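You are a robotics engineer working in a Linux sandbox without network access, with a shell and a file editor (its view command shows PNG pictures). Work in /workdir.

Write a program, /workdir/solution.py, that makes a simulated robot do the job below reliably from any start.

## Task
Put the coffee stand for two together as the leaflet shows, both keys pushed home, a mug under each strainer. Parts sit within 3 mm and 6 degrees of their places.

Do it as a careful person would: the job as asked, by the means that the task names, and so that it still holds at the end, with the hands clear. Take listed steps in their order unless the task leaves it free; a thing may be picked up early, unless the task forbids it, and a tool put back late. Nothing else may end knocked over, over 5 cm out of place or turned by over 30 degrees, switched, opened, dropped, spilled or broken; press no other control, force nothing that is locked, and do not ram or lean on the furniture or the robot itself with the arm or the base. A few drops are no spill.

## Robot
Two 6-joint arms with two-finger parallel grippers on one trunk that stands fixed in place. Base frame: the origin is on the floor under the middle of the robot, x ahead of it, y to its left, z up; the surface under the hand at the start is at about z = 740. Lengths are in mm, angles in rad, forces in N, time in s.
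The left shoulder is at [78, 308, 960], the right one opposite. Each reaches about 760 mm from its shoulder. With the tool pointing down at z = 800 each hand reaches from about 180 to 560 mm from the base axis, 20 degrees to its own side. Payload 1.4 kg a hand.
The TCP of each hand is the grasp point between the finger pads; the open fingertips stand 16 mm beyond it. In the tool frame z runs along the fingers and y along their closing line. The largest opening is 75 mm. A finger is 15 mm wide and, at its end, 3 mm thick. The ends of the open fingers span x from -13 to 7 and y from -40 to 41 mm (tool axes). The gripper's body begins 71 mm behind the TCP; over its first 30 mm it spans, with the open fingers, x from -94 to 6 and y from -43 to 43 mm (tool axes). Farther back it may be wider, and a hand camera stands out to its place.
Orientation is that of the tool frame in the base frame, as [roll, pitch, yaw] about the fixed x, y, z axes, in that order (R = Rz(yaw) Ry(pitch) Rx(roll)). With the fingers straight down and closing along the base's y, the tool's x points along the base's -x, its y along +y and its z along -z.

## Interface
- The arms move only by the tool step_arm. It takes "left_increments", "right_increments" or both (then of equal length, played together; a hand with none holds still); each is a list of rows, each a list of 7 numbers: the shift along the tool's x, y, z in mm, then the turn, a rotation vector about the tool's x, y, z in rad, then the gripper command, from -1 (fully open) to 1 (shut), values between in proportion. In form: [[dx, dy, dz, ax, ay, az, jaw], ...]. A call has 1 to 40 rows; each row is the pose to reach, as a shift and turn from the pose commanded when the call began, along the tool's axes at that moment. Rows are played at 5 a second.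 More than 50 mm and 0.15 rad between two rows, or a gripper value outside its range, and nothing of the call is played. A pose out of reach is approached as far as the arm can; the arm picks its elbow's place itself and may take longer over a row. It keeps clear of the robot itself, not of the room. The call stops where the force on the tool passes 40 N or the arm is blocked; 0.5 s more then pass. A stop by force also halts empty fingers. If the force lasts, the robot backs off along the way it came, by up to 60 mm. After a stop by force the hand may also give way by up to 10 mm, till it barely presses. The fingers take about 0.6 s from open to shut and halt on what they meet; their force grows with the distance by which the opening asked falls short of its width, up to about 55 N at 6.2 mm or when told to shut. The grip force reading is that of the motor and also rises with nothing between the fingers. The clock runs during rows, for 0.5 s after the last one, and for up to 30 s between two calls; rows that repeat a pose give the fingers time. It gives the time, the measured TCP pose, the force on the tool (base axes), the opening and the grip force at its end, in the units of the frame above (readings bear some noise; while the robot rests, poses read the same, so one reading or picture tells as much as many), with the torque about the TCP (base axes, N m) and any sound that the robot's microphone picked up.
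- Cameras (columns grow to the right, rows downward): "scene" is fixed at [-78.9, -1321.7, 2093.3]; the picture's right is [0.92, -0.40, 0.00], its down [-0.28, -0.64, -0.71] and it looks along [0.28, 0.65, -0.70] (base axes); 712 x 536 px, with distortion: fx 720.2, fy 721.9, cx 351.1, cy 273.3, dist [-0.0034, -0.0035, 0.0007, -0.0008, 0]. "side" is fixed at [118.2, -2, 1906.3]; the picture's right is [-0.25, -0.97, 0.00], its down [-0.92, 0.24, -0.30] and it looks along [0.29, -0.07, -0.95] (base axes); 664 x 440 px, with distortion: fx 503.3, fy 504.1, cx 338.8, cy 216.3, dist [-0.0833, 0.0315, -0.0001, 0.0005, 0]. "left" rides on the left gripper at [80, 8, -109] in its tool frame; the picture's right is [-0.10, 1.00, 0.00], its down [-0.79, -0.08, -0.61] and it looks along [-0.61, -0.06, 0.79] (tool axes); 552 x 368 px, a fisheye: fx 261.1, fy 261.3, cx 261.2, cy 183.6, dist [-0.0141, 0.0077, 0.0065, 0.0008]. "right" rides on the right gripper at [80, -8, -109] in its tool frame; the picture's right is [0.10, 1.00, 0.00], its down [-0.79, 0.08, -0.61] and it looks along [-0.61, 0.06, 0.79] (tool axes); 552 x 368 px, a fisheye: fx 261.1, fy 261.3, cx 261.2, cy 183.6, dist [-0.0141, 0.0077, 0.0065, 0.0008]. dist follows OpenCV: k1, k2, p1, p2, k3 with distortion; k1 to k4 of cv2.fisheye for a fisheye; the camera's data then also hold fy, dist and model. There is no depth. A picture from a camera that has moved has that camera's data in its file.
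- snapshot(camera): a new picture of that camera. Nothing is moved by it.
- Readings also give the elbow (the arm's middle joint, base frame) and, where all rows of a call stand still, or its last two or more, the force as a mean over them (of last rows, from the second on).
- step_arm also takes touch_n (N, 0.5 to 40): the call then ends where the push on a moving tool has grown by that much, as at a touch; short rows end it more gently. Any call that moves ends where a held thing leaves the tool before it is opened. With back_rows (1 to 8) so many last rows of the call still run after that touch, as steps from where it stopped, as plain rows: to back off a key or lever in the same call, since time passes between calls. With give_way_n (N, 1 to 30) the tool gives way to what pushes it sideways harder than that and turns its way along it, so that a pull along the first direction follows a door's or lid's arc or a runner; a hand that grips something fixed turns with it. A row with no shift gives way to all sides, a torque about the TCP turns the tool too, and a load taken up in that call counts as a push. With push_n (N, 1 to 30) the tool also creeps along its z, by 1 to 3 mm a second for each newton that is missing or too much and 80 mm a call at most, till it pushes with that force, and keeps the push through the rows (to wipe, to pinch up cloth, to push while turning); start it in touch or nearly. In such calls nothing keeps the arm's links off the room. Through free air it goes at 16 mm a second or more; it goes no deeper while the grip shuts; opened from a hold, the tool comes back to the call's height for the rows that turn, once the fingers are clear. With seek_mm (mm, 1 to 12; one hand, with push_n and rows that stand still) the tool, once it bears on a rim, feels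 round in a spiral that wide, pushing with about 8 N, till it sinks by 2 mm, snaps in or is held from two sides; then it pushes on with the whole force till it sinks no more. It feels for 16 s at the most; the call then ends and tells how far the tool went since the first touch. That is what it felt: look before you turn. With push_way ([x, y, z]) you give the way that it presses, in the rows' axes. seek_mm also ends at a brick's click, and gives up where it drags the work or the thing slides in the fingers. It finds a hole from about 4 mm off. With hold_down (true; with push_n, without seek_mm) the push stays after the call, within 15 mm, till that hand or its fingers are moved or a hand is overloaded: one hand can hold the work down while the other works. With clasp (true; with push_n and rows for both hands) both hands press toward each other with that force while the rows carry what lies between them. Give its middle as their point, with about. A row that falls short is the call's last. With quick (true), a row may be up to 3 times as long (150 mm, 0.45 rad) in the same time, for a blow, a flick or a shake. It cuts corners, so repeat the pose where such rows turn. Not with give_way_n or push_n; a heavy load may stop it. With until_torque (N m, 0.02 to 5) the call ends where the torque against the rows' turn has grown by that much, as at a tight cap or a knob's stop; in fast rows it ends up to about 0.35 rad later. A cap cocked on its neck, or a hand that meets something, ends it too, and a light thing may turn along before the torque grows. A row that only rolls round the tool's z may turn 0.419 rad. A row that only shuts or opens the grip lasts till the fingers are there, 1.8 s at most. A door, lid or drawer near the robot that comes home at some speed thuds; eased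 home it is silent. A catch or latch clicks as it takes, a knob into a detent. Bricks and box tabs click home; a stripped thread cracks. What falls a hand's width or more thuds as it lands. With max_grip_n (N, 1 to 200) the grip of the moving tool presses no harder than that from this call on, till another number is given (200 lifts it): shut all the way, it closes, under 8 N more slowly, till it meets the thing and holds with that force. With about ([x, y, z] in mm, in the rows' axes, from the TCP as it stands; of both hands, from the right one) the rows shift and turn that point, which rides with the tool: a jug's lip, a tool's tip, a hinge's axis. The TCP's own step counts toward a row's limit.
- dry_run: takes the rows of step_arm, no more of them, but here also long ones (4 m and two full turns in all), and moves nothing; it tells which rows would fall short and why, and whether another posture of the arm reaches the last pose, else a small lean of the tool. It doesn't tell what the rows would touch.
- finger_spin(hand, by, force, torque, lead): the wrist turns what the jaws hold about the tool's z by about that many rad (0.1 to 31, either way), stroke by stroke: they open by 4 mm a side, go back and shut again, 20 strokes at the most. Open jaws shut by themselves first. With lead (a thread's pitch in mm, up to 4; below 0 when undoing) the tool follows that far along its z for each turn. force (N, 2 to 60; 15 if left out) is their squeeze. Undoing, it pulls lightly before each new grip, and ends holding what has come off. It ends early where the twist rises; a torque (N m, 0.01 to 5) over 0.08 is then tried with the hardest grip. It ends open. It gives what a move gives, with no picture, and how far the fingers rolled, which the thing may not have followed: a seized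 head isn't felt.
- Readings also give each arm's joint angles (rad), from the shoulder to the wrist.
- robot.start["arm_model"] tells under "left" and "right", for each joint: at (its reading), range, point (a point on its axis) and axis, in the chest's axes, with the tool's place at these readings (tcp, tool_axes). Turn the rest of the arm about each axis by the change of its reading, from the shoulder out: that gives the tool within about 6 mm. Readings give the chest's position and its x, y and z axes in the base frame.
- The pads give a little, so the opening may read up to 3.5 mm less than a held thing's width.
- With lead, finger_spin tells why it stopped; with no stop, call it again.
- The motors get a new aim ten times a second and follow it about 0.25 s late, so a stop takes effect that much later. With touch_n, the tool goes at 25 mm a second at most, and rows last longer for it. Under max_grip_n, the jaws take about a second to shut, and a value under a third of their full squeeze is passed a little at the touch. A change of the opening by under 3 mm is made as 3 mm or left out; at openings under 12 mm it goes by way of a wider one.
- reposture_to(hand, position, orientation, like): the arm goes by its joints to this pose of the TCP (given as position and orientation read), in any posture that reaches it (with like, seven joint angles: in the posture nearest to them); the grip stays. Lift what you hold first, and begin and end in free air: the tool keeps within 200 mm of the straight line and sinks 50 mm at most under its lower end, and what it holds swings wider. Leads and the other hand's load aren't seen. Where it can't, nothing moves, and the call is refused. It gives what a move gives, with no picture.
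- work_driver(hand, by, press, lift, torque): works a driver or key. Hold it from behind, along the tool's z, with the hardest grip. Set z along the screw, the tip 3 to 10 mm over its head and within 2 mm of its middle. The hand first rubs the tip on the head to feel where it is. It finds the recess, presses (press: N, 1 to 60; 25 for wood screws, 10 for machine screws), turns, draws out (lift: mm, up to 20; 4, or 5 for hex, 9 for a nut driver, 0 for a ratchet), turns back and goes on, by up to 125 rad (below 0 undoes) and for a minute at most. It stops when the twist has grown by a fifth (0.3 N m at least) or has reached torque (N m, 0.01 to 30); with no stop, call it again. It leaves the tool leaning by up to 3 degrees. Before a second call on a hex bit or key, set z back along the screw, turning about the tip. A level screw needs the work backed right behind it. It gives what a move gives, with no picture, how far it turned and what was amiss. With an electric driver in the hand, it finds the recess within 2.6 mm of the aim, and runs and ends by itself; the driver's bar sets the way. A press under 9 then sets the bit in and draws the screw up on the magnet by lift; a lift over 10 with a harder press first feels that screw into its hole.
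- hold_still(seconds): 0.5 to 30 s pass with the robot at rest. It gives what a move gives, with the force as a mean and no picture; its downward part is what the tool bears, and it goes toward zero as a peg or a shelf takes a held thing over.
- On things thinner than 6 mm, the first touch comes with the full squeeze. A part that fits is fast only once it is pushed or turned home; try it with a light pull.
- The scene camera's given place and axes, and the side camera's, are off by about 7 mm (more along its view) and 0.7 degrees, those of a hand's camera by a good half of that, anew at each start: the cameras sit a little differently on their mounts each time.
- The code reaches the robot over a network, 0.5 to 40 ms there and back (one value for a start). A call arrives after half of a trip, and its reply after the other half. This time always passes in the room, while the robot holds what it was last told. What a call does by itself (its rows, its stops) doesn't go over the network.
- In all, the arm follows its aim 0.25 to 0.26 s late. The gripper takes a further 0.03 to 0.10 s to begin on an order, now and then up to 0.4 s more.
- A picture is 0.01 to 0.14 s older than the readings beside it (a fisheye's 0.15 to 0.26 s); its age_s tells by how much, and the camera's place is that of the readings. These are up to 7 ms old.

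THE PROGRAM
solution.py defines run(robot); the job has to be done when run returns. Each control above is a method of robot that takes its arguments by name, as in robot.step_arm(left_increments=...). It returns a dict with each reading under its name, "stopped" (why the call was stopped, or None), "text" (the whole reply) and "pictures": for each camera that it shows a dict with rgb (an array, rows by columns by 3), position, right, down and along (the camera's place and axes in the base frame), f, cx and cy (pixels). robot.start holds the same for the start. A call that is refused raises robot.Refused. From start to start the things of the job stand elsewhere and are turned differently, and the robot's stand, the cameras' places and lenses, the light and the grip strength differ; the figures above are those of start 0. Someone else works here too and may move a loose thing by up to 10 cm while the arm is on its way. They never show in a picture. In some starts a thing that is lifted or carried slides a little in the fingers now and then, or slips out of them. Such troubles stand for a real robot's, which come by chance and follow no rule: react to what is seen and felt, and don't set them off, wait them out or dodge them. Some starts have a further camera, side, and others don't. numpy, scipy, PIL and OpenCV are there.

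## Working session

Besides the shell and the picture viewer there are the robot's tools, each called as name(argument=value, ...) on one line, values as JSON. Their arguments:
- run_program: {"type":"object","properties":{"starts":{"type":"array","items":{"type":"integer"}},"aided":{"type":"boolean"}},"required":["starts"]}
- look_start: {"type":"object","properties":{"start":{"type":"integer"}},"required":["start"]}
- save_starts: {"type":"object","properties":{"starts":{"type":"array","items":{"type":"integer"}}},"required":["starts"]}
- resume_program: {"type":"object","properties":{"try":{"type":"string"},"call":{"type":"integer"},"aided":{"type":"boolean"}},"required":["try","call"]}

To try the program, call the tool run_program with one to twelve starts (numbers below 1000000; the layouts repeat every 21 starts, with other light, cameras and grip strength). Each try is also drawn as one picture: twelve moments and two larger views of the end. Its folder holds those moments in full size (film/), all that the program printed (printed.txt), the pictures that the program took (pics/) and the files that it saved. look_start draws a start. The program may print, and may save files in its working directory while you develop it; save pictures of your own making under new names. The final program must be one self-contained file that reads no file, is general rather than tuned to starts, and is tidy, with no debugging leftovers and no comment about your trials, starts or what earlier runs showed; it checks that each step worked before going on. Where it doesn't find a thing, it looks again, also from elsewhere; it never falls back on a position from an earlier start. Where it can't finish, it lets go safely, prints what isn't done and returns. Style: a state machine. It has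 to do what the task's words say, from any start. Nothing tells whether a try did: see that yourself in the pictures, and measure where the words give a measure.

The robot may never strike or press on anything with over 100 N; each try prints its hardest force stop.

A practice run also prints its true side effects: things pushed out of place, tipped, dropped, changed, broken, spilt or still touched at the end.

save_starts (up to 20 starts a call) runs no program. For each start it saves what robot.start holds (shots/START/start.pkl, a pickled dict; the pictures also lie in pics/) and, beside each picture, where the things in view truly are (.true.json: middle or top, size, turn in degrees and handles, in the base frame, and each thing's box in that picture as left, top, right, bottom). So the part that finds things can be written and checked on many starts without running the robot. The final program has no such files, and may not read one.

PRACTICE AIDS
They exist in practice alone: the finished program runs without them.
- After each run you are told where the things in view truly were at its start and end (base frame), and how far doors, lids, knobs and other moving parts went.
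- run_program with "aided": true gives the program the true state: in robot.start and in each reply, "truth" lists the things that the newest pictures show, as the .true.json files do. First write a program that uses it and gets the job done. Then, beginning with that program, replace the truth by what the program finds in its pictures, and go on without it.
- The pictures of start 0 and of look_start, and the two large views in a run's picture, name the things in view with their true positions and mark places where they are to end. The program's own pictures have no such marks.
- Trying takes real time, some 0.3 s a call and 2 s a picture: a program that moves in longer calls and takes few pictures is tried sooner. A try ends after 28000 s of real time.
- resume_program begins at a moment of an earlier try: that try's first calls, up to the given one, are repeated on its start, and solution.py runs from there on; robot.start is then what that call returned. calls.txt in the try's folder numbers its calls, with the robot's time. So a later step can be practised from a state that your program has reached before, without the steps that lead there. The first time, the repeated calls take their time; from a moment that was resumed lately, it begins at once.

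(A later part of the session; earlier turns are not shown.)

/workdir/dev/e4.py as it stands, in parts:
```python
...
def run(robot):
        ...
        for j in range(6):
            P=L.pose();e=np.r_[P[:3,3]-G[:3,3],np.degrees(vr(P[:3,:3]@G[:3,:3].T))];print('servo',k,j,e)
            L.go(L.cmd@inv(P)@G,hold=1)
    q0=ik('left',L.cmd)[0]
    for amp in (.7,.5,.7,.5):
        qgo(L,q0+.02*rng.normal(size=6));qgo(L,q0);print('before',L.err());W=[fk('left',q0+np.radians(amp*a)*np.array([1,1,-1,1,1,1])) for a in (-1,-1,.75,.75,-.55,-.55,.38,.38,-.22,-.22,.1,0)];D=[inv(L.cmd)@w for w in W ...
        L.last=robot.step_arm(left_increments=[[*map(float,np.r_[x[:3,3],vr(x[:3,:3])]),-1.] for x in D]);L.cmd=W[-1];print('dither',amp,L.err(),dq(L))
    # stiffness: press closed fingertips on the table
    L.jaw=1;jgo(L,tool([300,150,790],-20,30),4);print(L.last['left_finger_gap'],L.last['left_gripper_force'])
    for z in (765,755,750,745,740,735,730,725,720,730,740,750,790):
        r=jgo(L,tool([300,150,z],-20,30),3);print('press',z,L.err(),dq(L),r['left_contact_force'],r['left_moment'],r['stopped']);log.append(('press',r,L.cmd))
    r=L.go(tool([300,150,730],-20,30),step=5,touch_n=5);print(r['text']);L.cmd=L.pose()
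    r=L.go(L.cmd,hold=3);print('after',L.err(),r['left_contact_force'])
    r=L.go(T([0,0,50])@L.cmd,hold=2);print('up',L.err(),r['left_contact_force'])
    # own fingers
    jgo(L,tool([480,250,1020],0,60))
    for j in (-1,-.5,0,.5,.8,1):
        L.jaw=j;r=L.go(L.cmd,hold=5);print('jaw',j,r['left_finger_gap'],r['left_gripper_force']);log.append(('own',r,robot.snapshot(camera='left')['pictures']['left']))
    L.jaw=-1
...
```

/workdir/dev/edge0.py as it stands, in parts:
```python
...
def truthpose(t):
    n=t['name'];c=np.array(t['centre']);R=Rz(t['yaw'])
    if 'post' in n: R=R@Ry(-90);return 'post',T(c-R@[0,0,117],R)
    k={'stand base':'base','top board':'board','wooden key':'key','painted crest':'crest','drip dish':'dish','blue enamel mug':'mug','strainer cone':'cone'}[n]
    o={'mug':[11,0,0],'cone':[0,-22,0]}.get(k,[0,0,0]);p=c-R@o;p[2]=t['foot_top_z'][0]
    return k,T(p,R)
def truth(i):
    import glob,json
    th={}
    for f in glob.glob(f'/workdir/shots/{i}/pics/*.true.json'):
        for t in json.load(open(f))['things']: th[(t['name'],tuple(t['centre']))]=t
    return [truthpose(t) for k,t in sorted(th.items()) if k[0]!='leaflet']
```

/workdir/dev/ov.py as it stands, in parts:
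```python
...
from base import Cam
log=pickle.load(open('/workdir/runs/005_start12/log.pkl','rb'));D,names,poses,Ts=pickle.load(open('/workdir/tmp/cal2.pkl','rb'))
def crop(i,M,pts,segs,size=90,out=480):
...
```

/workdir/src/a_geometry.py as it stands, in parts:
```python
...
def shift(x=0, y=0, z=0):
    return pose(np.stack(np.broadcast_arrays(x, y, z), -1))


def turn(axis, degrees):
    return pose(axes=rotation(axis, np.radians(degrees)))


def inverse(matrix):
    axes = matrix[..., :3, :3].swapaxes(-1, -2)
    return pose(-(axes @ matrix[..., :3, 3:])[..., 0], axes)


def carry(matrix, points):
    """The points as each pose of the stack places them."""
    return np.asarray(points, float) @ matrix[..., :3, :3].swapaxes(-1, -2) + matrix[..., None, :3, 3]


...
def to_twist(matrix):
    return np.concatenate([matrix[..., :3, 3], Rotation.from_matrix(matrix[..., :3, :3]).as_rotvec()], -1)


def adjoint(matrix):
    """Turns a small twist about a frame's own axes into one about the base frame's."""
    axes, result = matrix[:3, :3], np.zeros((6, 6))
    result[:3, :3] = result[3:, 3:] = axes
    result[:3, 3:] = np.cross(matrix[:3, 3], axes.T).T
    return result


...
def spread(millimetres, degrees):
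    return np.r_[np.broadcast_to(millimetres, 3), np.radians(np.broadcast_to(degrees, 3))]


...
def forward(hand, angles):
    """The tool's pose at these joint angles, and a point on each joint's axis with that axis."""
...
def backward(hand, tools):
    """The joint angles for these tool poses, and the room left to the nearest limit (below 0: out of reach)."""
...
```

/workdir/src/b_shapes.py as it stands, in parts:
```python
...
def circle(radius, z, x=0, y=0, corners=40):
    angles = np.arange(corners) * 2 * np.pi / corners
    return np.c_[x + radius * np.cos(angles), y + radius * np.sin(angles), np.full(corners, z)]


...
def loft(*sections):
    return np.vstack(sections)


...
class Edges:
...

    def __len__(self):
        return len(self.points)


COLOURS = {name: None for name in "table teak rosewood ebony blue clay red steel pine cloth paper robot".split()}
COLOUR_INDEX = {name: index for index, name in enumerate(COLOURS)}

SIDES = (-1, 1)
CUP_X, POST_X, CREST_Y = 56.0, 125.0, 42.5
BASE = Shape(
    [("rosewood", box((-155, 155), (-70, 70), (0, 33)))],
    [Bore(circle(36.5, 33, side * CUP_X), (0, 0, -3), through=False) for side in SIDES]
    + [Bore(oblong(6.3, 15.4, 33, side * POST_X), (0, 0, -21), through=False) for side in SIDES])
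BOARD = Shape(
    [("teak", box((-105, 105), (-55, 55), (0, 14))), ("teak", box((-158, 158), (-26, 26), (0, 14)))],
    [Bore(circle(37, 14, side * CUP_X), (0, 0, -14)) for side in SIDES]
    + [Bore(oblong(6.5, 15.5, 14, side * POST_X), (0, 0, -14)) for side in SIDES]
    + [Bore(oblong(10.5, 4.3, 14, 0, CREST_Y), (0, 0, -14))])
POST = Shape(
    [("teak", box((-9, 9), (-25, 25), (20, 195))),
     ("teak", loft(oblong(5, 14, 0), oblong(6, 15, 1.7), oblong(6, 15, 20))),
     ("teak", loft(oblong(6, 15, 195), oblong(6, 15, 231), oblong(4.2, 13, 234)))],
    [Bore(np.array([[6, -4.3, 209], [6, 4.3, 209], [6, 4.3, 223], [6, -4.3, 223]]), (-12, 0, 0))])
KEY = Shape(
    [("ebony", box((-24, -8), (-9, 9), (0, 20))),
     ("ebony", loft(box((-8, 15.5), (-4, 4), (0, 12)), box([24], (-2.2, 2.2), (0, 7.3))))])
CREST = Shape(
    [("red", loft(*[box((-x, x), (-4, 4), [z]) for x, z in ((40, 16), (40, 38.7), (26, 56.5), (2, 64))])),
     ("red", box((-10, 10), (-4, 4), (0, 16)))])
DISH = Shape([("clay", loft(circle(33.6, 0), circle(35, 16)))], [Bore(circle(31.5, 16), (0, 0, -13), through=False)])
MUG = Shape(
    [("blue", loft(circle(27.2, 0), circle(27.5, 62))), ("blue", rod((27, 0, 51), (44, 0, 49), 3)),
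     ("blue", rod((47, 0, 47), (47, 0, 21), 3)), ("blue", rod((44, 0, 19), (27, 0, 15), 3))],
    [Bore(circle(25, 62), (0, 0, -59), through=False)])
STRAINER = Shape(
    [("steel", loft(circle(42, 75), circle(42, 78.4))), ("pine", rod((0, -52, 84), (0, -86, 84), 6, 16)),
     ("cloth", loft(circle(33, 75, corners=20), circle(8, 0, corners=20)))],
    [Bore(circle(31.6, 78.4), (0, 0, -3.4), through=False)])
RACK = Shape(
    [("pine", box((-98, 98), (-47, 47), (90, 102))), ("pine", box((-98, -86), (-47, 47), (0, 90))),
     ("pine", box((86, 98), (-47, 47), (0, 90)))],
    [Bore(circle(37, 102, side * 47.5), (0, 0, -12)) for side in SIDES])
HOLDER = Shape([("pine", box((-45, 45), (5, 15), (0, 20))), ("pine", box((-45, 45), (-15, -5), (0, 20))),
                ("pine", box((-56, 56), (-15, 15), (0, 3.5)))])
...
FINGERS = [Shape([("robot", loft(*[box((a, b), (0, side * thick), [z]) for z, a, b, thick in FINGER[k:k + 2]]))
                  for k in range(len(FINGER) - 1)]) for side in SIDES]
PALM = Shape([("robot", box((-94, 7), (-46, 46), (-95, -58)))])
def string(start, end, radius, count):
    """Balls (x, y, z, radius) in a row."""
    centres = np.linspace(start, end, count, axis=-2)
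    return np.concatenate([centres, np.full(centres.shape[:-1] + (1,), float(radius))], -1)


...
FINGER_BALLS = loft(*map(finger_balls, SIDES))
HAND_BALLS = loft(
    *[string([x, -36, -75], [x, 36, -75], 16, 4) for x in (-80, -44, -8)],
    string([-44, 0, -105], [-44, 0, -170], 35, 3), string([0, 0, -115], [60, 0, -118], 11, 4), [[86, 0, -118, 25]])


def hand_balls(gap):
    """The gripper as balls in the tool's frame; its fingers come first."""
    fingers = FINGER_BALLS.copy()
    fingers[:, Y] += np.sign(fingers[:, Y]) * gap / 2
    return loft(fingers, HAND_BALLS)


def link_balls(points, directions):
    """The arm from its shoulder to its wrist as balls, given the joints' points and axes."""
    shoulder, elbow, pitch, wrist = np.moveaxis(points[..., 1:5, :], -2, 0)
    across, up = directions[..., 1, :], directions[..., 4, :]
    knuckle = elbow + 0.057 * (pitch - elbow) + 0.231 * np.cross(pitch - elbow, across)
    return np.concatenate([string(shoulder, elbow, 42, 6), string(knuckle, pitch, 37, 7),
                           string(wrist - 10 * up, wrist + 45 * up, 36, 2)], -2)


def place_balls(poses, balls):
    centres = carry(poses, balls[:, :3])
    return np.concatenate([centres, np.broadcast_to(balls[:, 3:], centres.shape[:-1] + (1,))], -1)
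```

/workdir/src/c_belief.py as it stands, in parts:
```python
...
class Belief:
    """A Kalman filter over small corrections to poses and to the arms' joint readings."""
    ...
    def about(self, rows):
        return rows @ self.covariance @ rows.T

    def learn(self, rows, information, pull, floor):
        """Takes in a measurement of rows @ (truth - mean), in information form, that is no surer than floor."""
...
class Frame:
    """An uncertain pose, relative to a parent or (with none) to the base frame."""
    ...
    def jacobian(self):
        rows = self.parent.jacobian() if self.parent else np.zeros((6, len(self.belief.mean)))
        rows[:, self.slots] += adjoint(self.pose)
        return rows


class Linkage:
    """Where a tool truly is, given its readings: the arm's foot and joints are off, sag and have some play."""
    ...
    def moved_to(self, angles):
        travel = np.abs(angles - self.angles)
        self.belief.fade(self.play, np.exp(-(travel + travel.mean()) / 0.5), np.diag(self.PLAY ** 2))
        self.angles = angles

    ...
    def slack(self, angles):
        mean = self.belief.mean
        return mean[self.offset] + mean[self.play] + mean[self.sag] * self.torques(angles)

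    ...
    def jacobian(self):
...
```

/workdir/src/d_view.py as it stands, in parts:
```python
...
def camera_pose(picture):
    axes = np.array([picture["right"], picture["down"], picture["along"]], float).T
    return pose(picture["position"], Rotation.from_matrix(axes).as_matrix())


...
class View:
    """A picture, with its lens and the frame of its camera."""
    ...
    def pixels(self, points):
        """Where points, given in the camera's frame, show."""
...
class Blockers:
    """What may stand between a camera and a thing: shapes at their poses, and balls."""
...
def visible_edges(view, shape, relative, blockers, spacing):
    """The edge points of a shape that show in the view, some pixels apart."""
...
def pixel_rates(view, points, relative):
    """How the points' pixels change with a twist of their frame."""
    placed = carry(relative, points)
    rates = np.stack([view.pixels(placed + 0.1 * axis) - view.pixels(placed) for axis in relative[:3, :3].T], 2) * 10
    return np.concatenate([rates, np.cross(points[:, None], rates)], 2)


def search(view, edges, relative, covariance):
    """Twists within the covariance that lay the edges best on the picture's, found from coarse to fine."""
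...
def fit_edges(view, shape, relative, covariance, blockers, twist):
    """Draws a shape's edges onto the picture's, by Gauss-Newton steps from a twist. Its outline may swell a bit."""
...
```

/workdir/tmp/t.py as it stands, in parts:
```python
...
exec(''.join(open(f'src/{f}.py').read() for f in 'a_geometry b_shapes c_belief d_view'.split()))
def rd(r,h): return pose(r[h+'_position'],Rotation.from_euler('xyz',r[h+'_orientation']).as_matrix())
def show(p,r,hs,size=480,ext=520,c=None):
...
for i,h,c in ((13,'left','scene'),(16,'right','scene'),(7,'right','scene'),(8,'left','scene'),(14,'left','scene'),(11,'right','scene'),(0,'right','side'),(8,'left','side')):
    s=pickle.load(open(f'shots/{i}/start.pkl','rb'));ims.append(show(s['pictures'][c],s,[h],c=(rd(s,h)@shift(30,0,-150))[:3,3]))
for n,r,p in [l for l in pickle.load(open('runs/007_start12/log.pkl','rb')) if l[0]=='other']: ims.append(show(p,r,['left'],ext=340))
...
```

View /workdir/tmp/a.png

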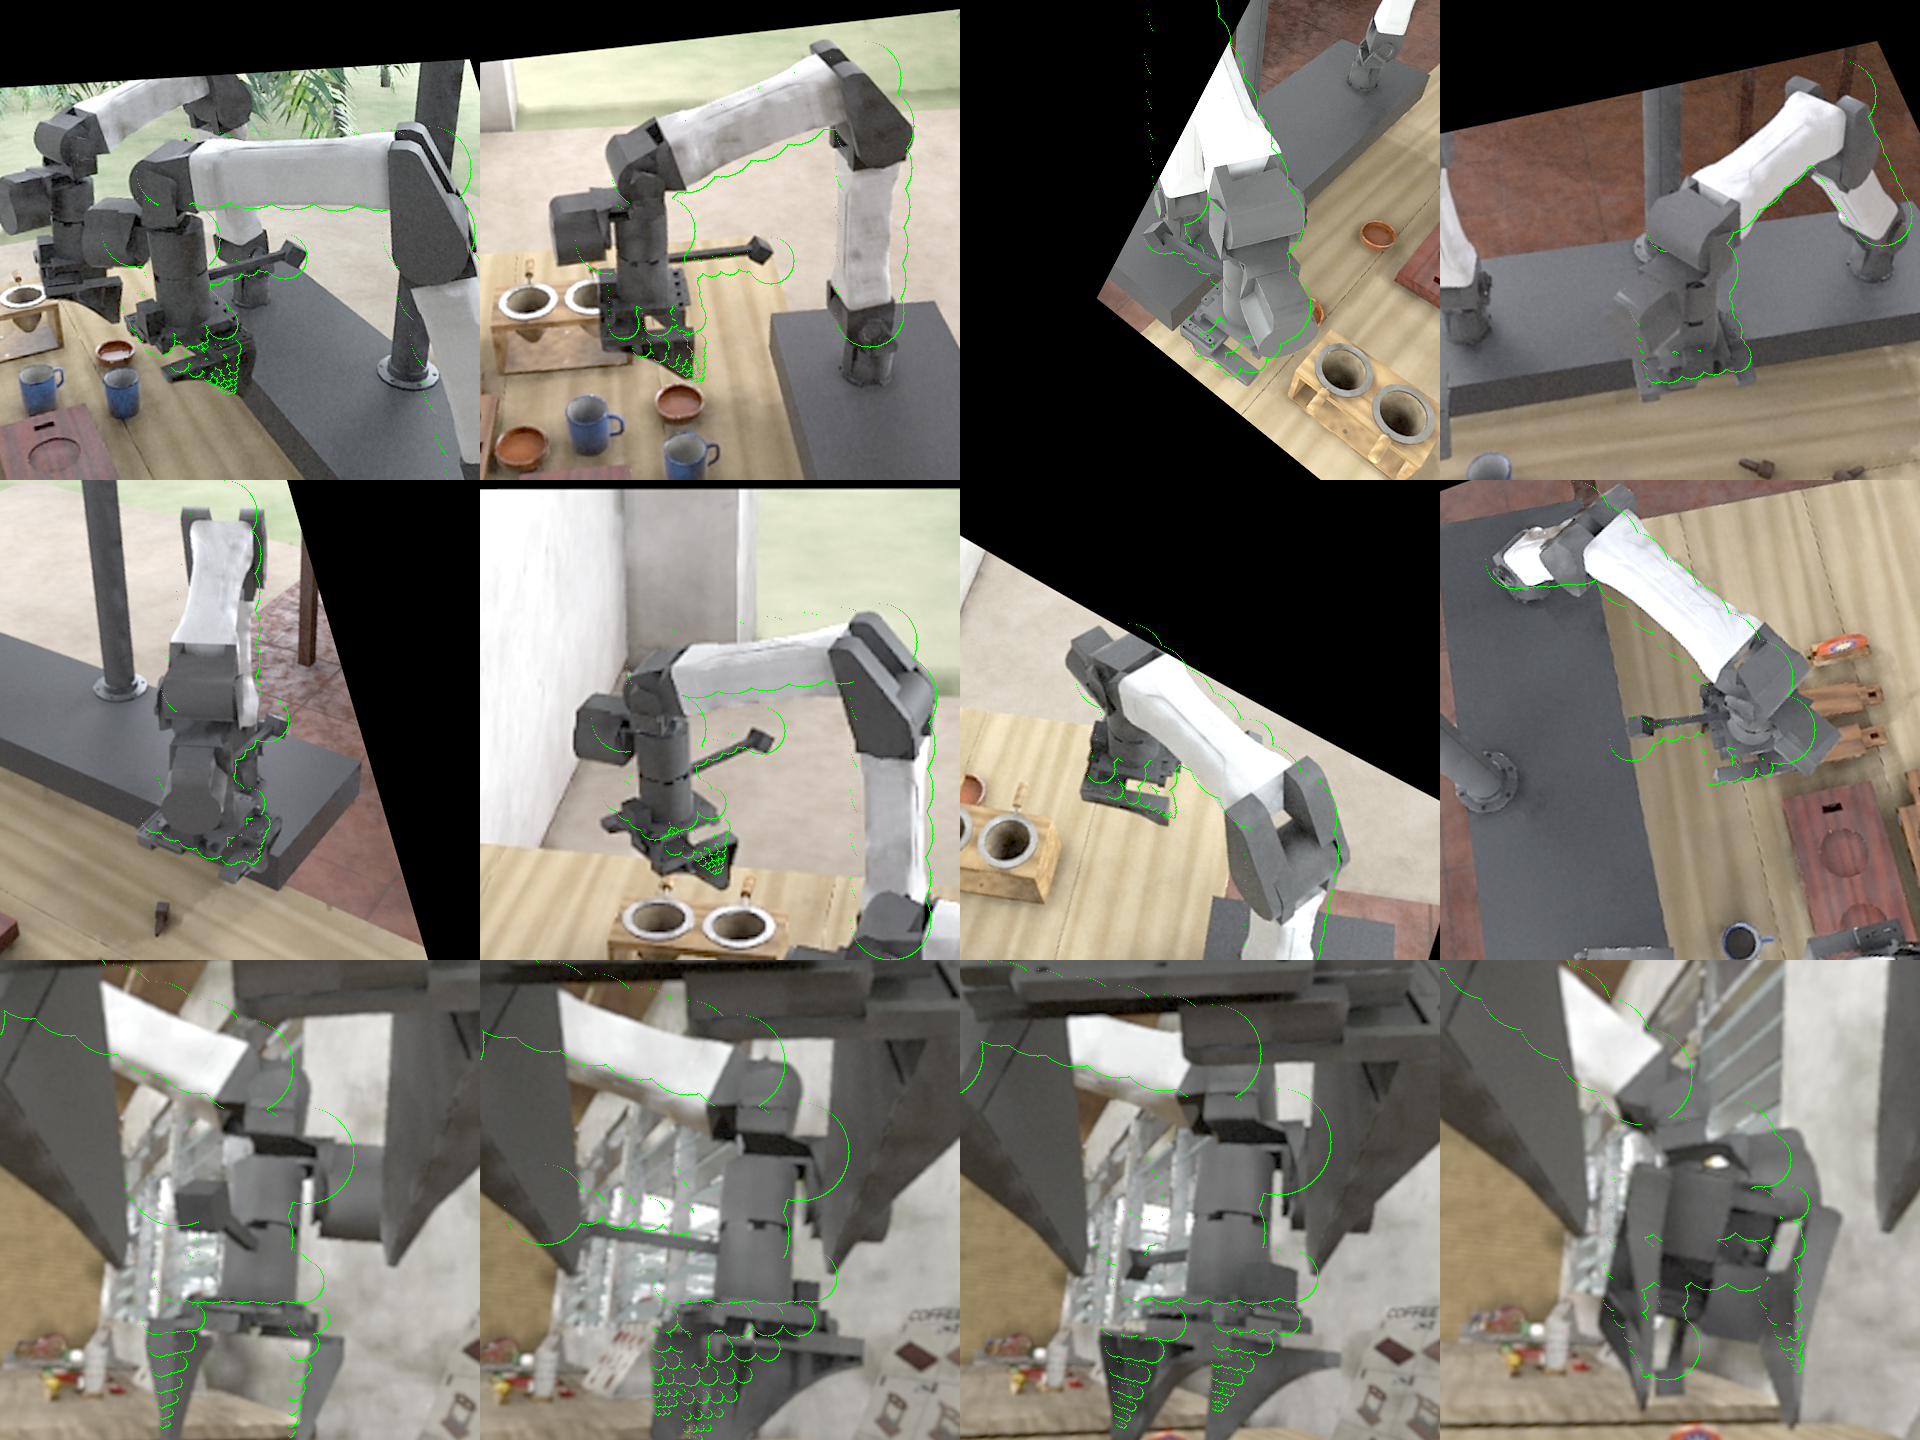

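```bash
cd /workdir/src && python3 - <<'E'
s=open('b_shapes.py').read()
s=s.replace('''    string([-44, 0, -105], [-44, 0, -170], 35, 3), string([0, 0, -115], [60, 0, -118], 11, 4), [[86, 0, -118, 25]])


def hand_balls(gap):
    """The gripper as balls in the tool's frame; its fingers come first."""
    fingers = FINGER_BALLS.copy()
    fingers[:, Y] += np.sign(fingers[:, Y]) * gap / 2
    return loft(fingers, HAND_BALLS)
''','''    string([-44, 0, -105], [-44, 0, -170], 34, 3), string([0, 0, -115], [60, 0, -117], 12, 4))
CAMERA_BALL = {"left": [86, 8, -117, 18], "right": [86, -8, -117, 18]}


def hand_balls(hand, gap):
    """The gripper as balls in the tool's frame; its fingers come first and its camera last."""
    fingers = FINGER_BALLS.copy()
    fingers[:, Y] += np.sign(fingers[:, Y]) * gap / 2
    return loft(fingers, HAND_BALLS, CAMERA_BALL[hand])
''').replace("string(wrist - 10 * up, wrist + 45 * up, 36, 2)","string(wrist, wrist + 70 * up, 40, 3)")
open('b_shapes.py','w').write(s)
E
cat > e_world.py <<'E'

# ---------------------------------------------------------------------------------------------------- world

class Thing:
    """A part of the stand or a fixture. Its status: missing, fixed, loose, held or fitted."""

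    def __init__(self, name, shape, belief):
        self.name, self.shape, self.status = name, shape, "missing"
        self.frame = Frame(belief, pose(), np.zeros(6))

    def put(self, status, local, sigmas, parent=None):
        self.status = status
        self.frame.put(local, sigmas, parent, self.shape.middle)

    @property
    def pose(self):
        return self.frame.pose


class Limb:
    """What is known of one arm: its linkage, its camera, its fingers and what they hold."""

    def __init__(self, belief, hand, reply):
        self.hand, self.held = hand, None
        self.linkage = Linkage(belief, hand, np.zeros(6))
        self.fingers = [Thing("finger", shape, belief) for shape in FINGERS]
        self.read(reply)
        mount = inverse(self.reading) @ camera_pose(reply["pictures"][hand])
        self.camera = Frame(belief, mount, spread((1.7, 1.7, 2.5), 0.4), self.linkage)

    def read(self, reply):
        axes = Rotation.from_euler("xyz", reply[self.hand + "_orientation"]).as_matrix()
        self.reading = pose(reply[self.hand + "_position"], axes)
        self.gap = reply[self.hand + "_finger_gap"]
        self.force = np.array(reply[self.hand + "_contact_force"])
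        self.linkage.moved_to(backward(self.hand, self.reading)[0])
        for side, finger in zip(SIDES, self.fingers):
            finger.put("fixed", shift(y=side * self.gap / 2), spread(0.15, 0.1), self.linkage)

    @property
    def pose(self):
        return self.linkage.pose

    def balls(self):
        linkage = self.linkage
        tool, points, directions = forward(self.hand, linkage.angles + linkage.slack(linkage.angles))
        balls = loft(place_balls(tool, hand_balls(self.hand, self.gap)), link_balls(points, directions))
        return place_balls(linkage.stance, balls)


GOOD_FIT = 0.45
FIT_FLOOR = np.diag(spread(0.2, 0.15) ** 2)


class World:
    """The things and the arms as they are believed to be, and how pictures correct that."""

    def __init__(self, reply):
        self.belief = Belief()
        self.limbs = {hand: Limb(self.belief, hand, reply) for hand in HANDS}
        self.cameras = {hand: limb.camera for hand, limb in self.limbs.items()}
        for name, picture in reply["pictures"].items():
            if name not in HANDS:
                self.cameras[name] = Frame(self.belief, camera_pose(picture), spread((4, 4, 7), 0.5))
        self.things = []

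    def add(self, name, shape):
        self.things.append(Thing(name, shape, self.belief))
        return self.things[-1]

    def present(self):
        return [thing for thing in self.things if thing.status != "missing"]

    def blockers(self, camera):
        """Everything that can hide something from a camera frame, as a function of the thing that is looked at."""
        solids, balls = self.present(), []
        extra = []
        for limb in self.limbs.values():
            if camera is limb.camera:
                solids += limb.fingers
                extra.append((PALM, limb.pose))
                balls.append(limb.balls()[-16:-3])
            else:
                balls.append(limb.balls() + [0, 0, 0, 3])
        placed = {thing: (thing.shape, thing.pose) for thing in solids}
        return lambda target: Blockers([item for thing, item in placed.items() if thing is not target] + extra,
                                       loft(*balls))

    def relative(self, view, thing):
        """A thing's pose in the camera's frame, and how a twist of it there depends on the belief."""
        placed = thing.pose
        rows = adjoint(inverse(placed)) @ (thing.frame.jacobian() - view.frame.jacobian())
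        return inverse(view.frame.pose) @ placed, rows

    def observe(self, view, things):
        """Fits these things to a picture and learns from it. Gives the fits of those that should show."""
        before = self.belief.mean.copy(), self.belief.covariance.copy()
        for _ in range(3):
            blockers, camera = self.blockers(view.frame), inverse(view.frame.pose)
            shown = {thing: visible_edges(view, thing.shape, camera @ thing.pose, blockers(thing), 3)
                     for thing in things}
            shown = {thing: edges for thing, edges in sorted(shown.items(), key=lambda item: -len(item[1]))
                     if len(edges) >= 12}
            resting = {thing: edges for thing, edges in shown.items() if thing.status in ("loose", "fitted")}
            guessed = self.align(view, resting)
            blockers = self.blockers(view.frame)
            fits = {thing: self.measure(view, thing, blockers(thing)) for thing in shown}
            agreeing = sum(fits[thing].points for thing in resting if fits[thing].quality > GOOD_FIT)
            if not guessed or agreeing > 0.5 * sum(map(len, resting.values())):
                return fits
            self.belief.mean, self.belief.covariance = (values.copy() for values in before)
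        return {}

    def align(self, view, shown):
        """Where the camera's pose is still rough, matches all things at once. Tells whether it did."""
        if not shown:
            return False
        anchor = min(shown, key=lambda thing: np.trace(self.belief.about(self.relative(view, thing)[1])[:3, :3]))
        relative, rows = self.relative(view, anchor)
        edges = Edges.joined([edges.moved(inverse(anchor.pose) @ thing.pose) for thing, edges in shown.items()])
        rates, covariance = pixel_rates(view, edges.points, relative).reshape(-1, 6), self.belief.about(rows)
        normal = rates.T @ rates / len(edges)
        if np.trace(normal @ covariance) < 4 ** 2:
            return False
        self.belief.learn(rows, normal, normal @ search(view, edges, relative, covariance)[0], FIT_FLOOR)
        return True

    def measure(self, view, thing, blockers):
        relative, rows = self.relative(view, thing)
        covariance = self.belief.about(rows) + FIT_FLOOR
        edges = visible_edges(view, thing.shape, relative, blockers, 3)
        starts = search(view, edges, relative, covariance) if len(edges) else np.zeros((1, 6))
        fit = fit_edges(view, thing.shape, relative, covariance, blockers, starts[0])
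        if fit.quality > GOOD_FIT:
            self.belief.learn(rows, fit.information, fit.pull, FIT_FLOOR)
        return fit

E
python3 - <<'E'
s=open('b_shapes.py').read()
s=s.replace('''    def __len__(self):
        return len(self.points)
''','''    def __len__(self):
        return len(self.points)

    def moved(self, by):
        axes = by[:3, :3].T
        return Edges(carry(by, self.points), self.steps @ axes, self.first @ axes, self.second @ axes, self.colours)

    @staticmethod
    def joined(parts):
        return Edges(*map(np.concatenate, zip(*[vars(part).values() for part in parts])))
''')
open('b_shapes.py','w').write(s)
E
cat > /workdir/dev/lib.py <<'E'
import glob,json,pickle,time,sys,os
for _f in sorted(glob.glob('/workdir/src/[a-y]_*.py')): exec(compile(('import numpy as np\n' if 0 else '')+open(_f).read(),_f,'exec'))
exec(compile(open('/workdir/dev/common.py').read(),'/workdir/dev/common.py','exec'))
E
cat > /workdir/dev/common.py <<'E'
import glob,json,pickle,time,sys,os
np.set_printoptions(precision=2, suppress=True, linewidth=170)
NAMES={'stand base':'base','top board':'board','wooden key':'key','painted crest':'crest','drip dish':'dish','blue enamel mug':'mug','strainer cone':'strainer','stand post':'post'}
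SH=dict(base=BASE,board=BOARD,key=KEY,crest=CREST,dish=DISH,mug=MUG,strainer=STRAINER,post=POST)
def truthpose(t):
    k=NAMES[t['name']];c=np.array(t['centre'],float);R=turn(Z,t['yaw'])
    if k=='post' and t['tilt']>45: R=R@turn(Y,-90);return k,pose(c)@R@shift(z=-117)
    p=(pose(c)@R@pose(-np.array({'mug':[11,0,0],'strainer':[0,-22,0]}.get(k,[0,0,0]))));p[2,3]=t['foot_top_z'][0]
    return k,p
def truth(i):
    th={}
    for f in glob.glob(f'/workdir/shots/{i}/pics/*.true.json'):
        for t in json.load(open(f))['things']: th[(t['name'],tuple(t['centre']))]=t
    out=[truthpose(t) for k,t in sorted(th.items()) if k[0] in NAMES]
    if 'base' not in dict(out):
        c=dict(out)['crest'];out.append(('base',c@shift(-85,-380,-4)@turn(Z,-90)))
    return out
def bright(rgb,sc=2): return cv2.resize(np.ascontiguousarray((255*(rgb/230).clip(0,1)**.7).astype('uint8')[...,::-1]),None,fx=sc,fy=sc,interpolation=cv2.INTER_CUBIC)
def overlay(world,view,fits,sc=2,things=None):
    im=bright(view.rgb,sc);bl=world.blockers(view.frame);C=inverse(view.frame.pose)
    for t in things or fits:
        e=visible_edges(view,t.shape,C@t.pose,bl(t),3);u=view.pixels(carry(C@t.pose,e.points));f=fits.get(t);col=(255,255,0) if f is None else (0,255,0) if f.quality>GOOD_FIT else (255,0,255)
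        for a in u: cv2.circle(im,tuple(np.round(((a+.5)*sc-.5)*16).astype(int)),7,col,-1,cv2.LINE_AA,4)
        if f and len(u): cv2.putText(im,f'{f.quality:.2f}',tuple((u.mean(0)*sc).astype(int)),0,.45,(0,255,255),1)
    return im
def sheet(ims,cols,f='/workdir/tmp/a.png'):
    ims=[cv2.resize(i,ims[0].shape[1::-1]) for i in ims]
    while len(ims)%cols: ims.append(ims[0]*0)
    cv2.imwrite(f,np.vstack([np.hstack(ims[i:i+cols]) for i in range(0,len(ims),cols)]))
def deg(t): return np.r_[t[:3],np.degrees(t[3:])]
E
cd /workdir; cat > dev/t_replay.py <<'E'
exec(open('/workdir/dev/lib.py').read())
log=pickle.load(open('/workdir/runs/005_start12/log.pkl','rb'));s=pickle.load(open('/workdir/shots/12/start.pkl','rb'));D,names,poses,Ts=pickle.load(open('/workdir/tmp/cal2.pkl','rb'))
w=World(s)
for k,M in truth(12):
    t=w.add(k,SH[k]);t.put('loose',shift(*RANDOM.normal(size=2)*4)@M,spread((5,5,.2),(.1,.1,4)))
T0=w.things[:];ims=[]
r=w.add('rack',RACK);r.put('fixed',shift(459.4,-427.2,740),np.zeros(6));r=w.add('holder',HOLDER);r.put('fixed',shift(530.5,381.9,740),np.zeros(6))
for c in ('scene',):
    v=View(s['pictures'][c],w.cameras[c]);f=w.observe(v,T0);print(c,[(t.name,round(x.quality,2),x.points) for t,x in f.items()])
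for i,(n,h,r,p,cmd) in enumerate(log):
    for l in w.limbs.values(): l.read(r)
    v=View(p,w.cameras[h]);C0=v.frame.pose;L=w.limbs[h];P0=L.pose;rows=adjoint(inverse(P0))@(L.linkage.jacobian()-T0[5].frame.jacobian());sd=np.sqrt(np.diag(w.belief.about(rows)));t0=time.time();f=w.observe(v,T0)
    print(i,n,h[0],'%.2fs'%(time.time()-t0),deg(to_twist(inverse(P0)@L.pose)),deg(sd)[[0,1,2,3]].round(1),' '.join(f'{t.name[:3]}{x.quality:.2f}/{x.points}' for t,x in f.items()))
    if i in map(int,sys.argv[1:]): ims.append(overlay(w,v,f,1.7,T0))
for l in w.limbs.values():
    m=w.belief.mean;k=l.linkage;print(deg(m[k.foot.slots]),np.degrees(m[k.offset]),np.degrees(m[k.sag]),deg(m[l.camera.slots]))
for t,(k,M) in zip(T0,truth(12)): print(k,deg(to_twist(inverse(M)@t.pose)))
if ims: sheet(ims,2)
E
python3 dev/t_replay.py 0 20 36 47
```

```text
scene [('board', np.float64(0.66), 508), ('base', np.float64(0.78), 332), ('post', np.float64(0.69), 152), ('post', np.float64(0.76), 148), ('strainer', np.float64(0.85), 117), ('strainer', np.float64(0.82), 123), ('mug', np.float64(0.82), 112), ('mug', np.float64(0.8), 107), ('dish', np.float64(0.74), 91), ('dish', np.float64(0.76), 77), ('crest', np.float64(0.79), 40), ('key', np.float64(0.9), 34), ('key', np.float64(0.89), 26)]
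0 key l 0.35s [-0.45 -6.34 -2.11  0.73  1.76 -4.6 ] [12.7 14.7  7.2  2.7] pos0.75/144 key0.65/90 cre0.84/76 pos0.55/25
1 key l 0.32s [-1.15 -2.99 -1.57 -0.26 -0.54 -0.59] [3.4 3.9 3.3 0.7] pos0.69/167 bas0.65/117 key0.65/104 cre0.85/65 pos0.64/36 boa0.70/38 dis0.77/32 mug0.81/29 str0.30/27 str0.34/27 key0.52/31 mug0.95/19
2 key l 0.21s [-4.82  1.68  1.85 -0.52 -0.96  0.1 ] [3.4 2.5 2.1 0.7] pos0.70/151 key0.75/107 cre0.86/50 pos0.65/25
3 key l 0.13s [-0.44 -0.75 -0.77  0.17 -0.12 -0.16] [1.4 1.8 1.9 0.4] key0.73/133 pos0.68/112
4 key l 0.20s [ 0.49 -1.68  0.6   0.24 -0.04 -0.1 ] [1.5 1.9 1.6 0.4] boa0.65/250 pos0.69/182 pos0.63/122 key0.57/97 bas0.56/62 mug0.67/16
5 key l 0.14s [-0.33 -0.37 -0.17  0.01 -0.07  0.  ] [1.6 1.5 1.4 0.3] pos0.65/204 key0.75/112 pos0.64/76 key0.80/34
6 postfoot l 0.23s [-0.64 -0.58  1.32 -0.2   0.05 -0.09] [1.9 1.7 2.3 0.3] bas0.64/375 pos0.64/308 pos0.70/180 cre0.88/113 mug0.83/88 boa0.68/63 dis0.72/60 str0.52/14
7 postfoot l 0.19s [-1.   -0.57  0.74 -0.01  0.   -0.39] [1.3 1.4 1.3 0.3] pos0.78/228 pos0.74/190 bas0.82/149 key0.83/69 cre0.81/46 key0.80/34 boa0.79/14
8 postfoot l 0.23s [-1.21 -0.17  0.05  0.09 -0.21 -0.14] [1.5 1.4 0.9 0.2] pos0.70/326 bas0.63/191 boa0.71/169 pos0.58/62 dis0.77/38 key0.79/38 mug0.91/37 str0.46/31 str0.38/29 mug0.96/28
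9 postfoot l 0.18s [-1.76 -1.04  0.48  0.21 -0.34 -0.09] [1.9 1.6 0.7 0.4] boa0.67/302 bas0.52/249 pos0.67/202 pos0.64/183 key0.82/34
10 posttop l 0.20s [-0.6  -0.13 -0.94  0.08 -0.1   0.05] [1.5 1.6 1.9 0.4] pos0.74/289 pos0.63/264 key0.59/103 bas0.45/90 cre0.81/49 key0.86/46
11 posttop l 0.28s [-1.11 -0.04 -0.27 -0.02 -0.08  0.  ] [1.7 1.4 1.1 0.3] boa0.71/294 pos0.67/199 pos0.70/166 bas0.74/122 key0.77/100 mug0.91/42 str0.32/31 str0.29/30 mug0.97/28
12 posttop l 0.27s [-0.45 -1.42 -0.25  0.26 -0.02  0.02] [1.7 1.5 0.9 0.3] boa0.66/309 pos0.57/211 pos0.68/207 key0.74/66 cre0.87/87 bas0.81/23
13 posttop l 0.29s [-0.4  -0.58  0.12  0.05 -0.03  0.03] [1.4 1.4 1.4 0.3] pos0.64/377 boa0.72/287 bas0.48/262 pos0.85/75 key0.66/63 str0.46/38 str0.40/33 mug0.81/21 dis0.70/20 dis0.77/16 mug0.61/14
14 crest l 0.26s [-0.21  0.26 -0.1   0.05 -0.12 -0.  ] [1.2 1.1 1.1 0.3] pos0.66/326 bas0.68/275 pos0.71/257 cre0.81/95 mug0.79/67 key0.82/65 boa0.53/49 dis0.61/41 str0.54/38 str0.55/39
15 crest l 0.12s [-0.68  0.15  1.23 -0.06 -0.25  0.09] [1.3 1.4 1.  0.2] cre0.84/120 pos0.70/66
16 crest l 0.10s [-0.64 -1.7   0.21  0.29 -0.06  0.11] [1.7 1.5 0.7 0.3] cre0.77/130 pos0.70/49 key0.83/33
17 crest l 0.24s [-0.7  -0.89  0.79  0.2  -0.03 -0.02] [1.5 1.1 1.1 0.2] boa0.70/245 pos0.65/190 bas0.67/174 cre0.89/102 pos0.94/51 dis0.80/49 mug0.79/35 str0.39/34 str0.42/32 mug0.91/26 key0.83/17
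18 crest l 0.11s [-0.69  0.26  0.24 -0.05 -0.22  0.01] [1.3 1.3 1.2 0.3] cre0.83/158 pos0.72/95 key0.79/47
19 base l 0.23s [-0.27 -0.39  0.41 -0.09 -0.24  0.08] [1.2 1.2 1.2 0.3] boa0.68/652 pos0.64/264 bas0.83/257 pos0.67/139 cre0.67/63 key0.79/46
20 base l 0.26s [-1.   -1.06  1.06  0.18 -0.04  0.03] [1.4 1.3 0.7 0.3] boa0.70/436 bas0.76/417 dis0.77/76 mug0.83/49 str0.31/32 str0.35/32 mug0.94/32
21 base l 0.24s [-1.04 -0.73  0.61  0.21 -0.15 -0.08] [1.5 1.5 0.6 0.3] bas0.56/382 boa0.65/349 pos0.64/244 pos0.74/143 cre0.87/55 mug0.79/43 mug0.94/36 key0.85/14
22 base l 0.23s [-0.12 -0.36  0.78  0.03  0.15 -0.01] [1.3 1.2 1.1 0.3] boa0.61/492 bas0.74/392 dis0.84/53 dis0.74/47 str0.50/28 str0.43/17
23 board l 0.22s [-0.29 -0.29  0.35  0.   -0.12 -0.08] [1.2 1.2 1.1 0.3] boa0.65/706 pos0.63/254 bas0.54/238 mug0.72/95 mug0.88/83 str0.54/75
24 board l 0.20s [ 0.01 -0.33 -0.63  0.08  0.05  0.14] [1.5 1.2 1.3 0.2] boa0.64/568 pos0.81/144 pos0.75/135 bas0.70/113 cre0.89/32 key0.72/31
25 board l 0.25s [-0.77 -0.95  0.38  0.1  -0.16  0.05] [1.9 1.5 0.5 0.3] boa0.67/756 mug0.86/79 pos0.82/70 bas0.79/67 key0.82/55 mug0.95/41
26 board l 0.23s [-1.23 -0.82  1.21  0.17  0.02  0.04] [1.4 1.3 1.  0.2] boa0.75/465 bas0.56/381 pos0.91/63 mug0.69/50 mug0.93/43 dis0.70/40 str0.30/33
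27 dish r 0.46s [-10.13   6.43  -3.5    0.79  -3.97  -1.  ] [14.5 13.   8.4  2.6] boa0.66/285 bas0.67/254 dis0.78/158 dis0.66/68
28 dish r 0.23s [-2.59  0.24 -1.6   0.81  0.12 -0.81] [3.4 3.2 3.  0.7] dis0.74/233 bas0.55/229 boa0.63/51 cre0.72/22 key0.69/19
29 dish r 0.26s [ 0.44 -2.32  1.01 -0.03 -0.25  0.18] [2.3 2.4 1.5 0.5] bas0.66/237 dis0.61/246 boa0.67/79 mug0.70/76 dis0.71/53 mug0.83/46 str0.27/25 str0.30/21
30 dish r 0.24s [-0.41 -0.36  0.85  0.33  0.18 -0.18] [1.9 1.4 1.5 0.3] bas0.56/314 dis0.73/262 boa0.68/147 pos0.31/79 dis0.65/74 pos0.51/56 cre0.53/12
31 dish r 0.23s [-0.47 -0.96 -0.11  0.03  0.03  0.23] [1.5 1.4 1.4 0.3] bas0.57/295 boa0.66/266 dis0.67/217 dis0.70/125 str0.49/54 mug0.64/30
32 mug r 0.23s [-0.74  1.23  0.43 -0.33 -0.21  0.17] [2.6 2.5 5.3 0.6] mug0.79/193 mug0.71/188 dis0.67/162 str0.31/77
33 mug r 0.31s [ 0.54 -1.45 -0.56 -0.07 -0.2   0.21] [2.2 2.2 1.1 0.4] boa0.66/360 bas0.60/262 mug0.61/206 mug0.70/166 pos0.65/65 dis0.68/62 pos0.81/29 key0.75/24 cre0.77/17
34 mug r 0.18s [ 1.8   0.11  0.02  0.09  0.12 -0.14] [1.8 1.5 0.9 0.3] boa0.67/264 mug0.60/253 str0.39/115 mug0.84/100
35 mug r 0.28s [ 0.47 -1.41  0.57  0.16 -0.16 -0.16] [1.5 1.5 1.6 0.3] boa0.65/311 bas0.48/250 mug0.78/211 dis0.68/155 mug0.80/130 dis0.72/87 pos0.69/71 pos0.78/66 cre0.86/22 key0.75/22
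36 mug r 0.20s [ 1.09 -0.75  1.81  0.    0.13  0.14] [1.6 1.5 1.3 0.3] boa0.64/482 mug0.62/290 mug0.70/153 bas0.81/27 key0.70/15
37 cone r 0.30s [-2.28  0.11 -0.43 -0.05 -0.35 -0.17] [1.2 1.2 1.3 0.3] bas0.59/204 str0.64/187 str0.72/174 dis0.65/108 mug0.55/97 dis0.67/94 pos0.74/76 pos0.71/70 boa0.53/48 mug0.32/34 cre0.72/25 key0.75/18 key0.64/15
38 cone r 0.11s [-2.31  0.6  -0.58 -0.1  -0.14  0.22] [1.5 1.2 0.9 0.2] str0.76/222 str0.60/205
39 cone r 0.27s [-0.61  1.22  1.51 -0.25 -0.35 -0.07] [1.5 1.3 1.1 0.2] str0.38/152 boa0.65/173 bas0.62/161 str0.37/154 dis0.74/78 pos0.56/50 pos0.75/32 mug0.68/24 cre0.87/19 key0.69/15 mug0.57/14
40 cone r 0.17s [-2.79  1.13  0.07 -0.34 -0.3  -0.01] [2.  1.3 0.7 0.3] str0.58/216 str0.64/153 mug0.53/130 mug0.52/88 boa0.32/79
41 cone r 0.12s [ 1.28  0.24 -0.59 -0.06  0.33  0.1 ] [1.3 1.4 1.2 0.3] str0.69/181 str0.67/113
42 base r 0.21s [ 0.98  0.3   1.8  -0.28 -0.05  0.28] [1.3 1.3 1.3 0.3] bas0.80/293 boa0.57/293 pos0.61/149 pos0.63/130 dis0.63/124 cre0.81/51 key0.76/39
43 base r 0.24s [-0.14  0.03  0.15 -0.25 -0.27  0.08] [1.7 1.4 0.6 0.3] bas0.65/461 boa0.65/364 mug0.71/124 pos0.68/102 dis0.76/97 pos0.71/81 mug0.79/49 cre0.85/33 key0.71/22
44 base r 0.20s [ 0.78  0.38  0.2   0.01 -0.1   0.14] [1.2 1.3 0.9 0.2] bas0.68/355 boa0.60/307 dis0.74/164 pos0.63/85 pos0.76/76 key0.76/25 cre0.82/19 key0.66/19
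45 base r 0.24s [-0.39 -0.72  1.71  0.26  0.01 -0.05] [1.4 1.2 1.2 0.3] boa0.67/570 bas0.79/391 dis0.73/100 str0.42/89 str0.44/84 dis0.62/67 mug0.85/67 pos0.67/66 key0.80/46 mug0.59/45
46 board r 0.19s [-1.92  0.36  1.33 -0.19 -0.15 -0.07] [1.4 1.3 1.3 0.3] boa0.67/539 bas0.71/438 dis0.65/114 pos0.66/46 dis0.39/36 key0.75/35
47 board r 0.19s [ 0.36 -1.13  0.83  0.17 -0.13  0.  ] [1.5 1.5 1.  0.2] boa0.65/520 bas0.84/162 mug0.72/111 mug0.80/60 str0.35/56 dis0.73/30
48 board r 0.20s [ 0.52  0.37  0.27 -0.03 -0.01  0.15] [1.4 1.3 1.1 0.2] boa0.64/435 bas0.58/426 pos0.64/80 pos0.76/59 key0.76/23 key0.71/22 dis0.66/19 cre0.81/19
[ 3.68  2.7  -1.57  0.33 -0.93  0.38] [ 0.75 -0.18  0.73  1.46 -1.88 -4.23] [ 0.    0.09 -0.14  0.64  0.67  0.53] [-1.4  -0.73  1.92 -0.05  0.13  0.21]
[-16.81  -1.75   1.85  -0.13  -0.51  -0.01] [-0.01  0.1   0.17 -3.28  0.93 -1.19] [ 0.    0.05 -0.15  0.55  0.97  0.49] [-2.82  1.22  2.39 -0.15 -0.09  0.33]
mug [ 0.09 -0.16  0.33 -0.05 -0.06  0.57]
mug [-1.21  0.76  0.26  0.02  0.01  0.4 ]
dish [-1.22 -0.89  0.14 -0.04  0.06  1.54]
dish [-0.01  0.13  0.11 -0.08 -0.03  0.09]
crest [-2.32  2.61 -0.09 -0.1   0.02  0.23]
base [-1.09 -1.4   0.19 -0.05  0.04  0.17]
post [ 0.04 -1.81 -1.51  0.26 -0.01  0.14]
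post [-0.1  -2.67 -2.07 -0.05  0.01 -0.01]
strainer [ 1.7   1.03 -0.34 -0.11 -0.09  0.21]
strainer [ 1.27  1.34 -0.33 -0.05 -0.07  0.93]
board [-1.5  -1.05 -0.17 -0.12  0.07  0.14]
key [ 0.02 -3.4   0.03 -0.02 -0.04  0.38]
key [ 3.61  0.64 -0.14  0.01  0.03 -0.12]
```

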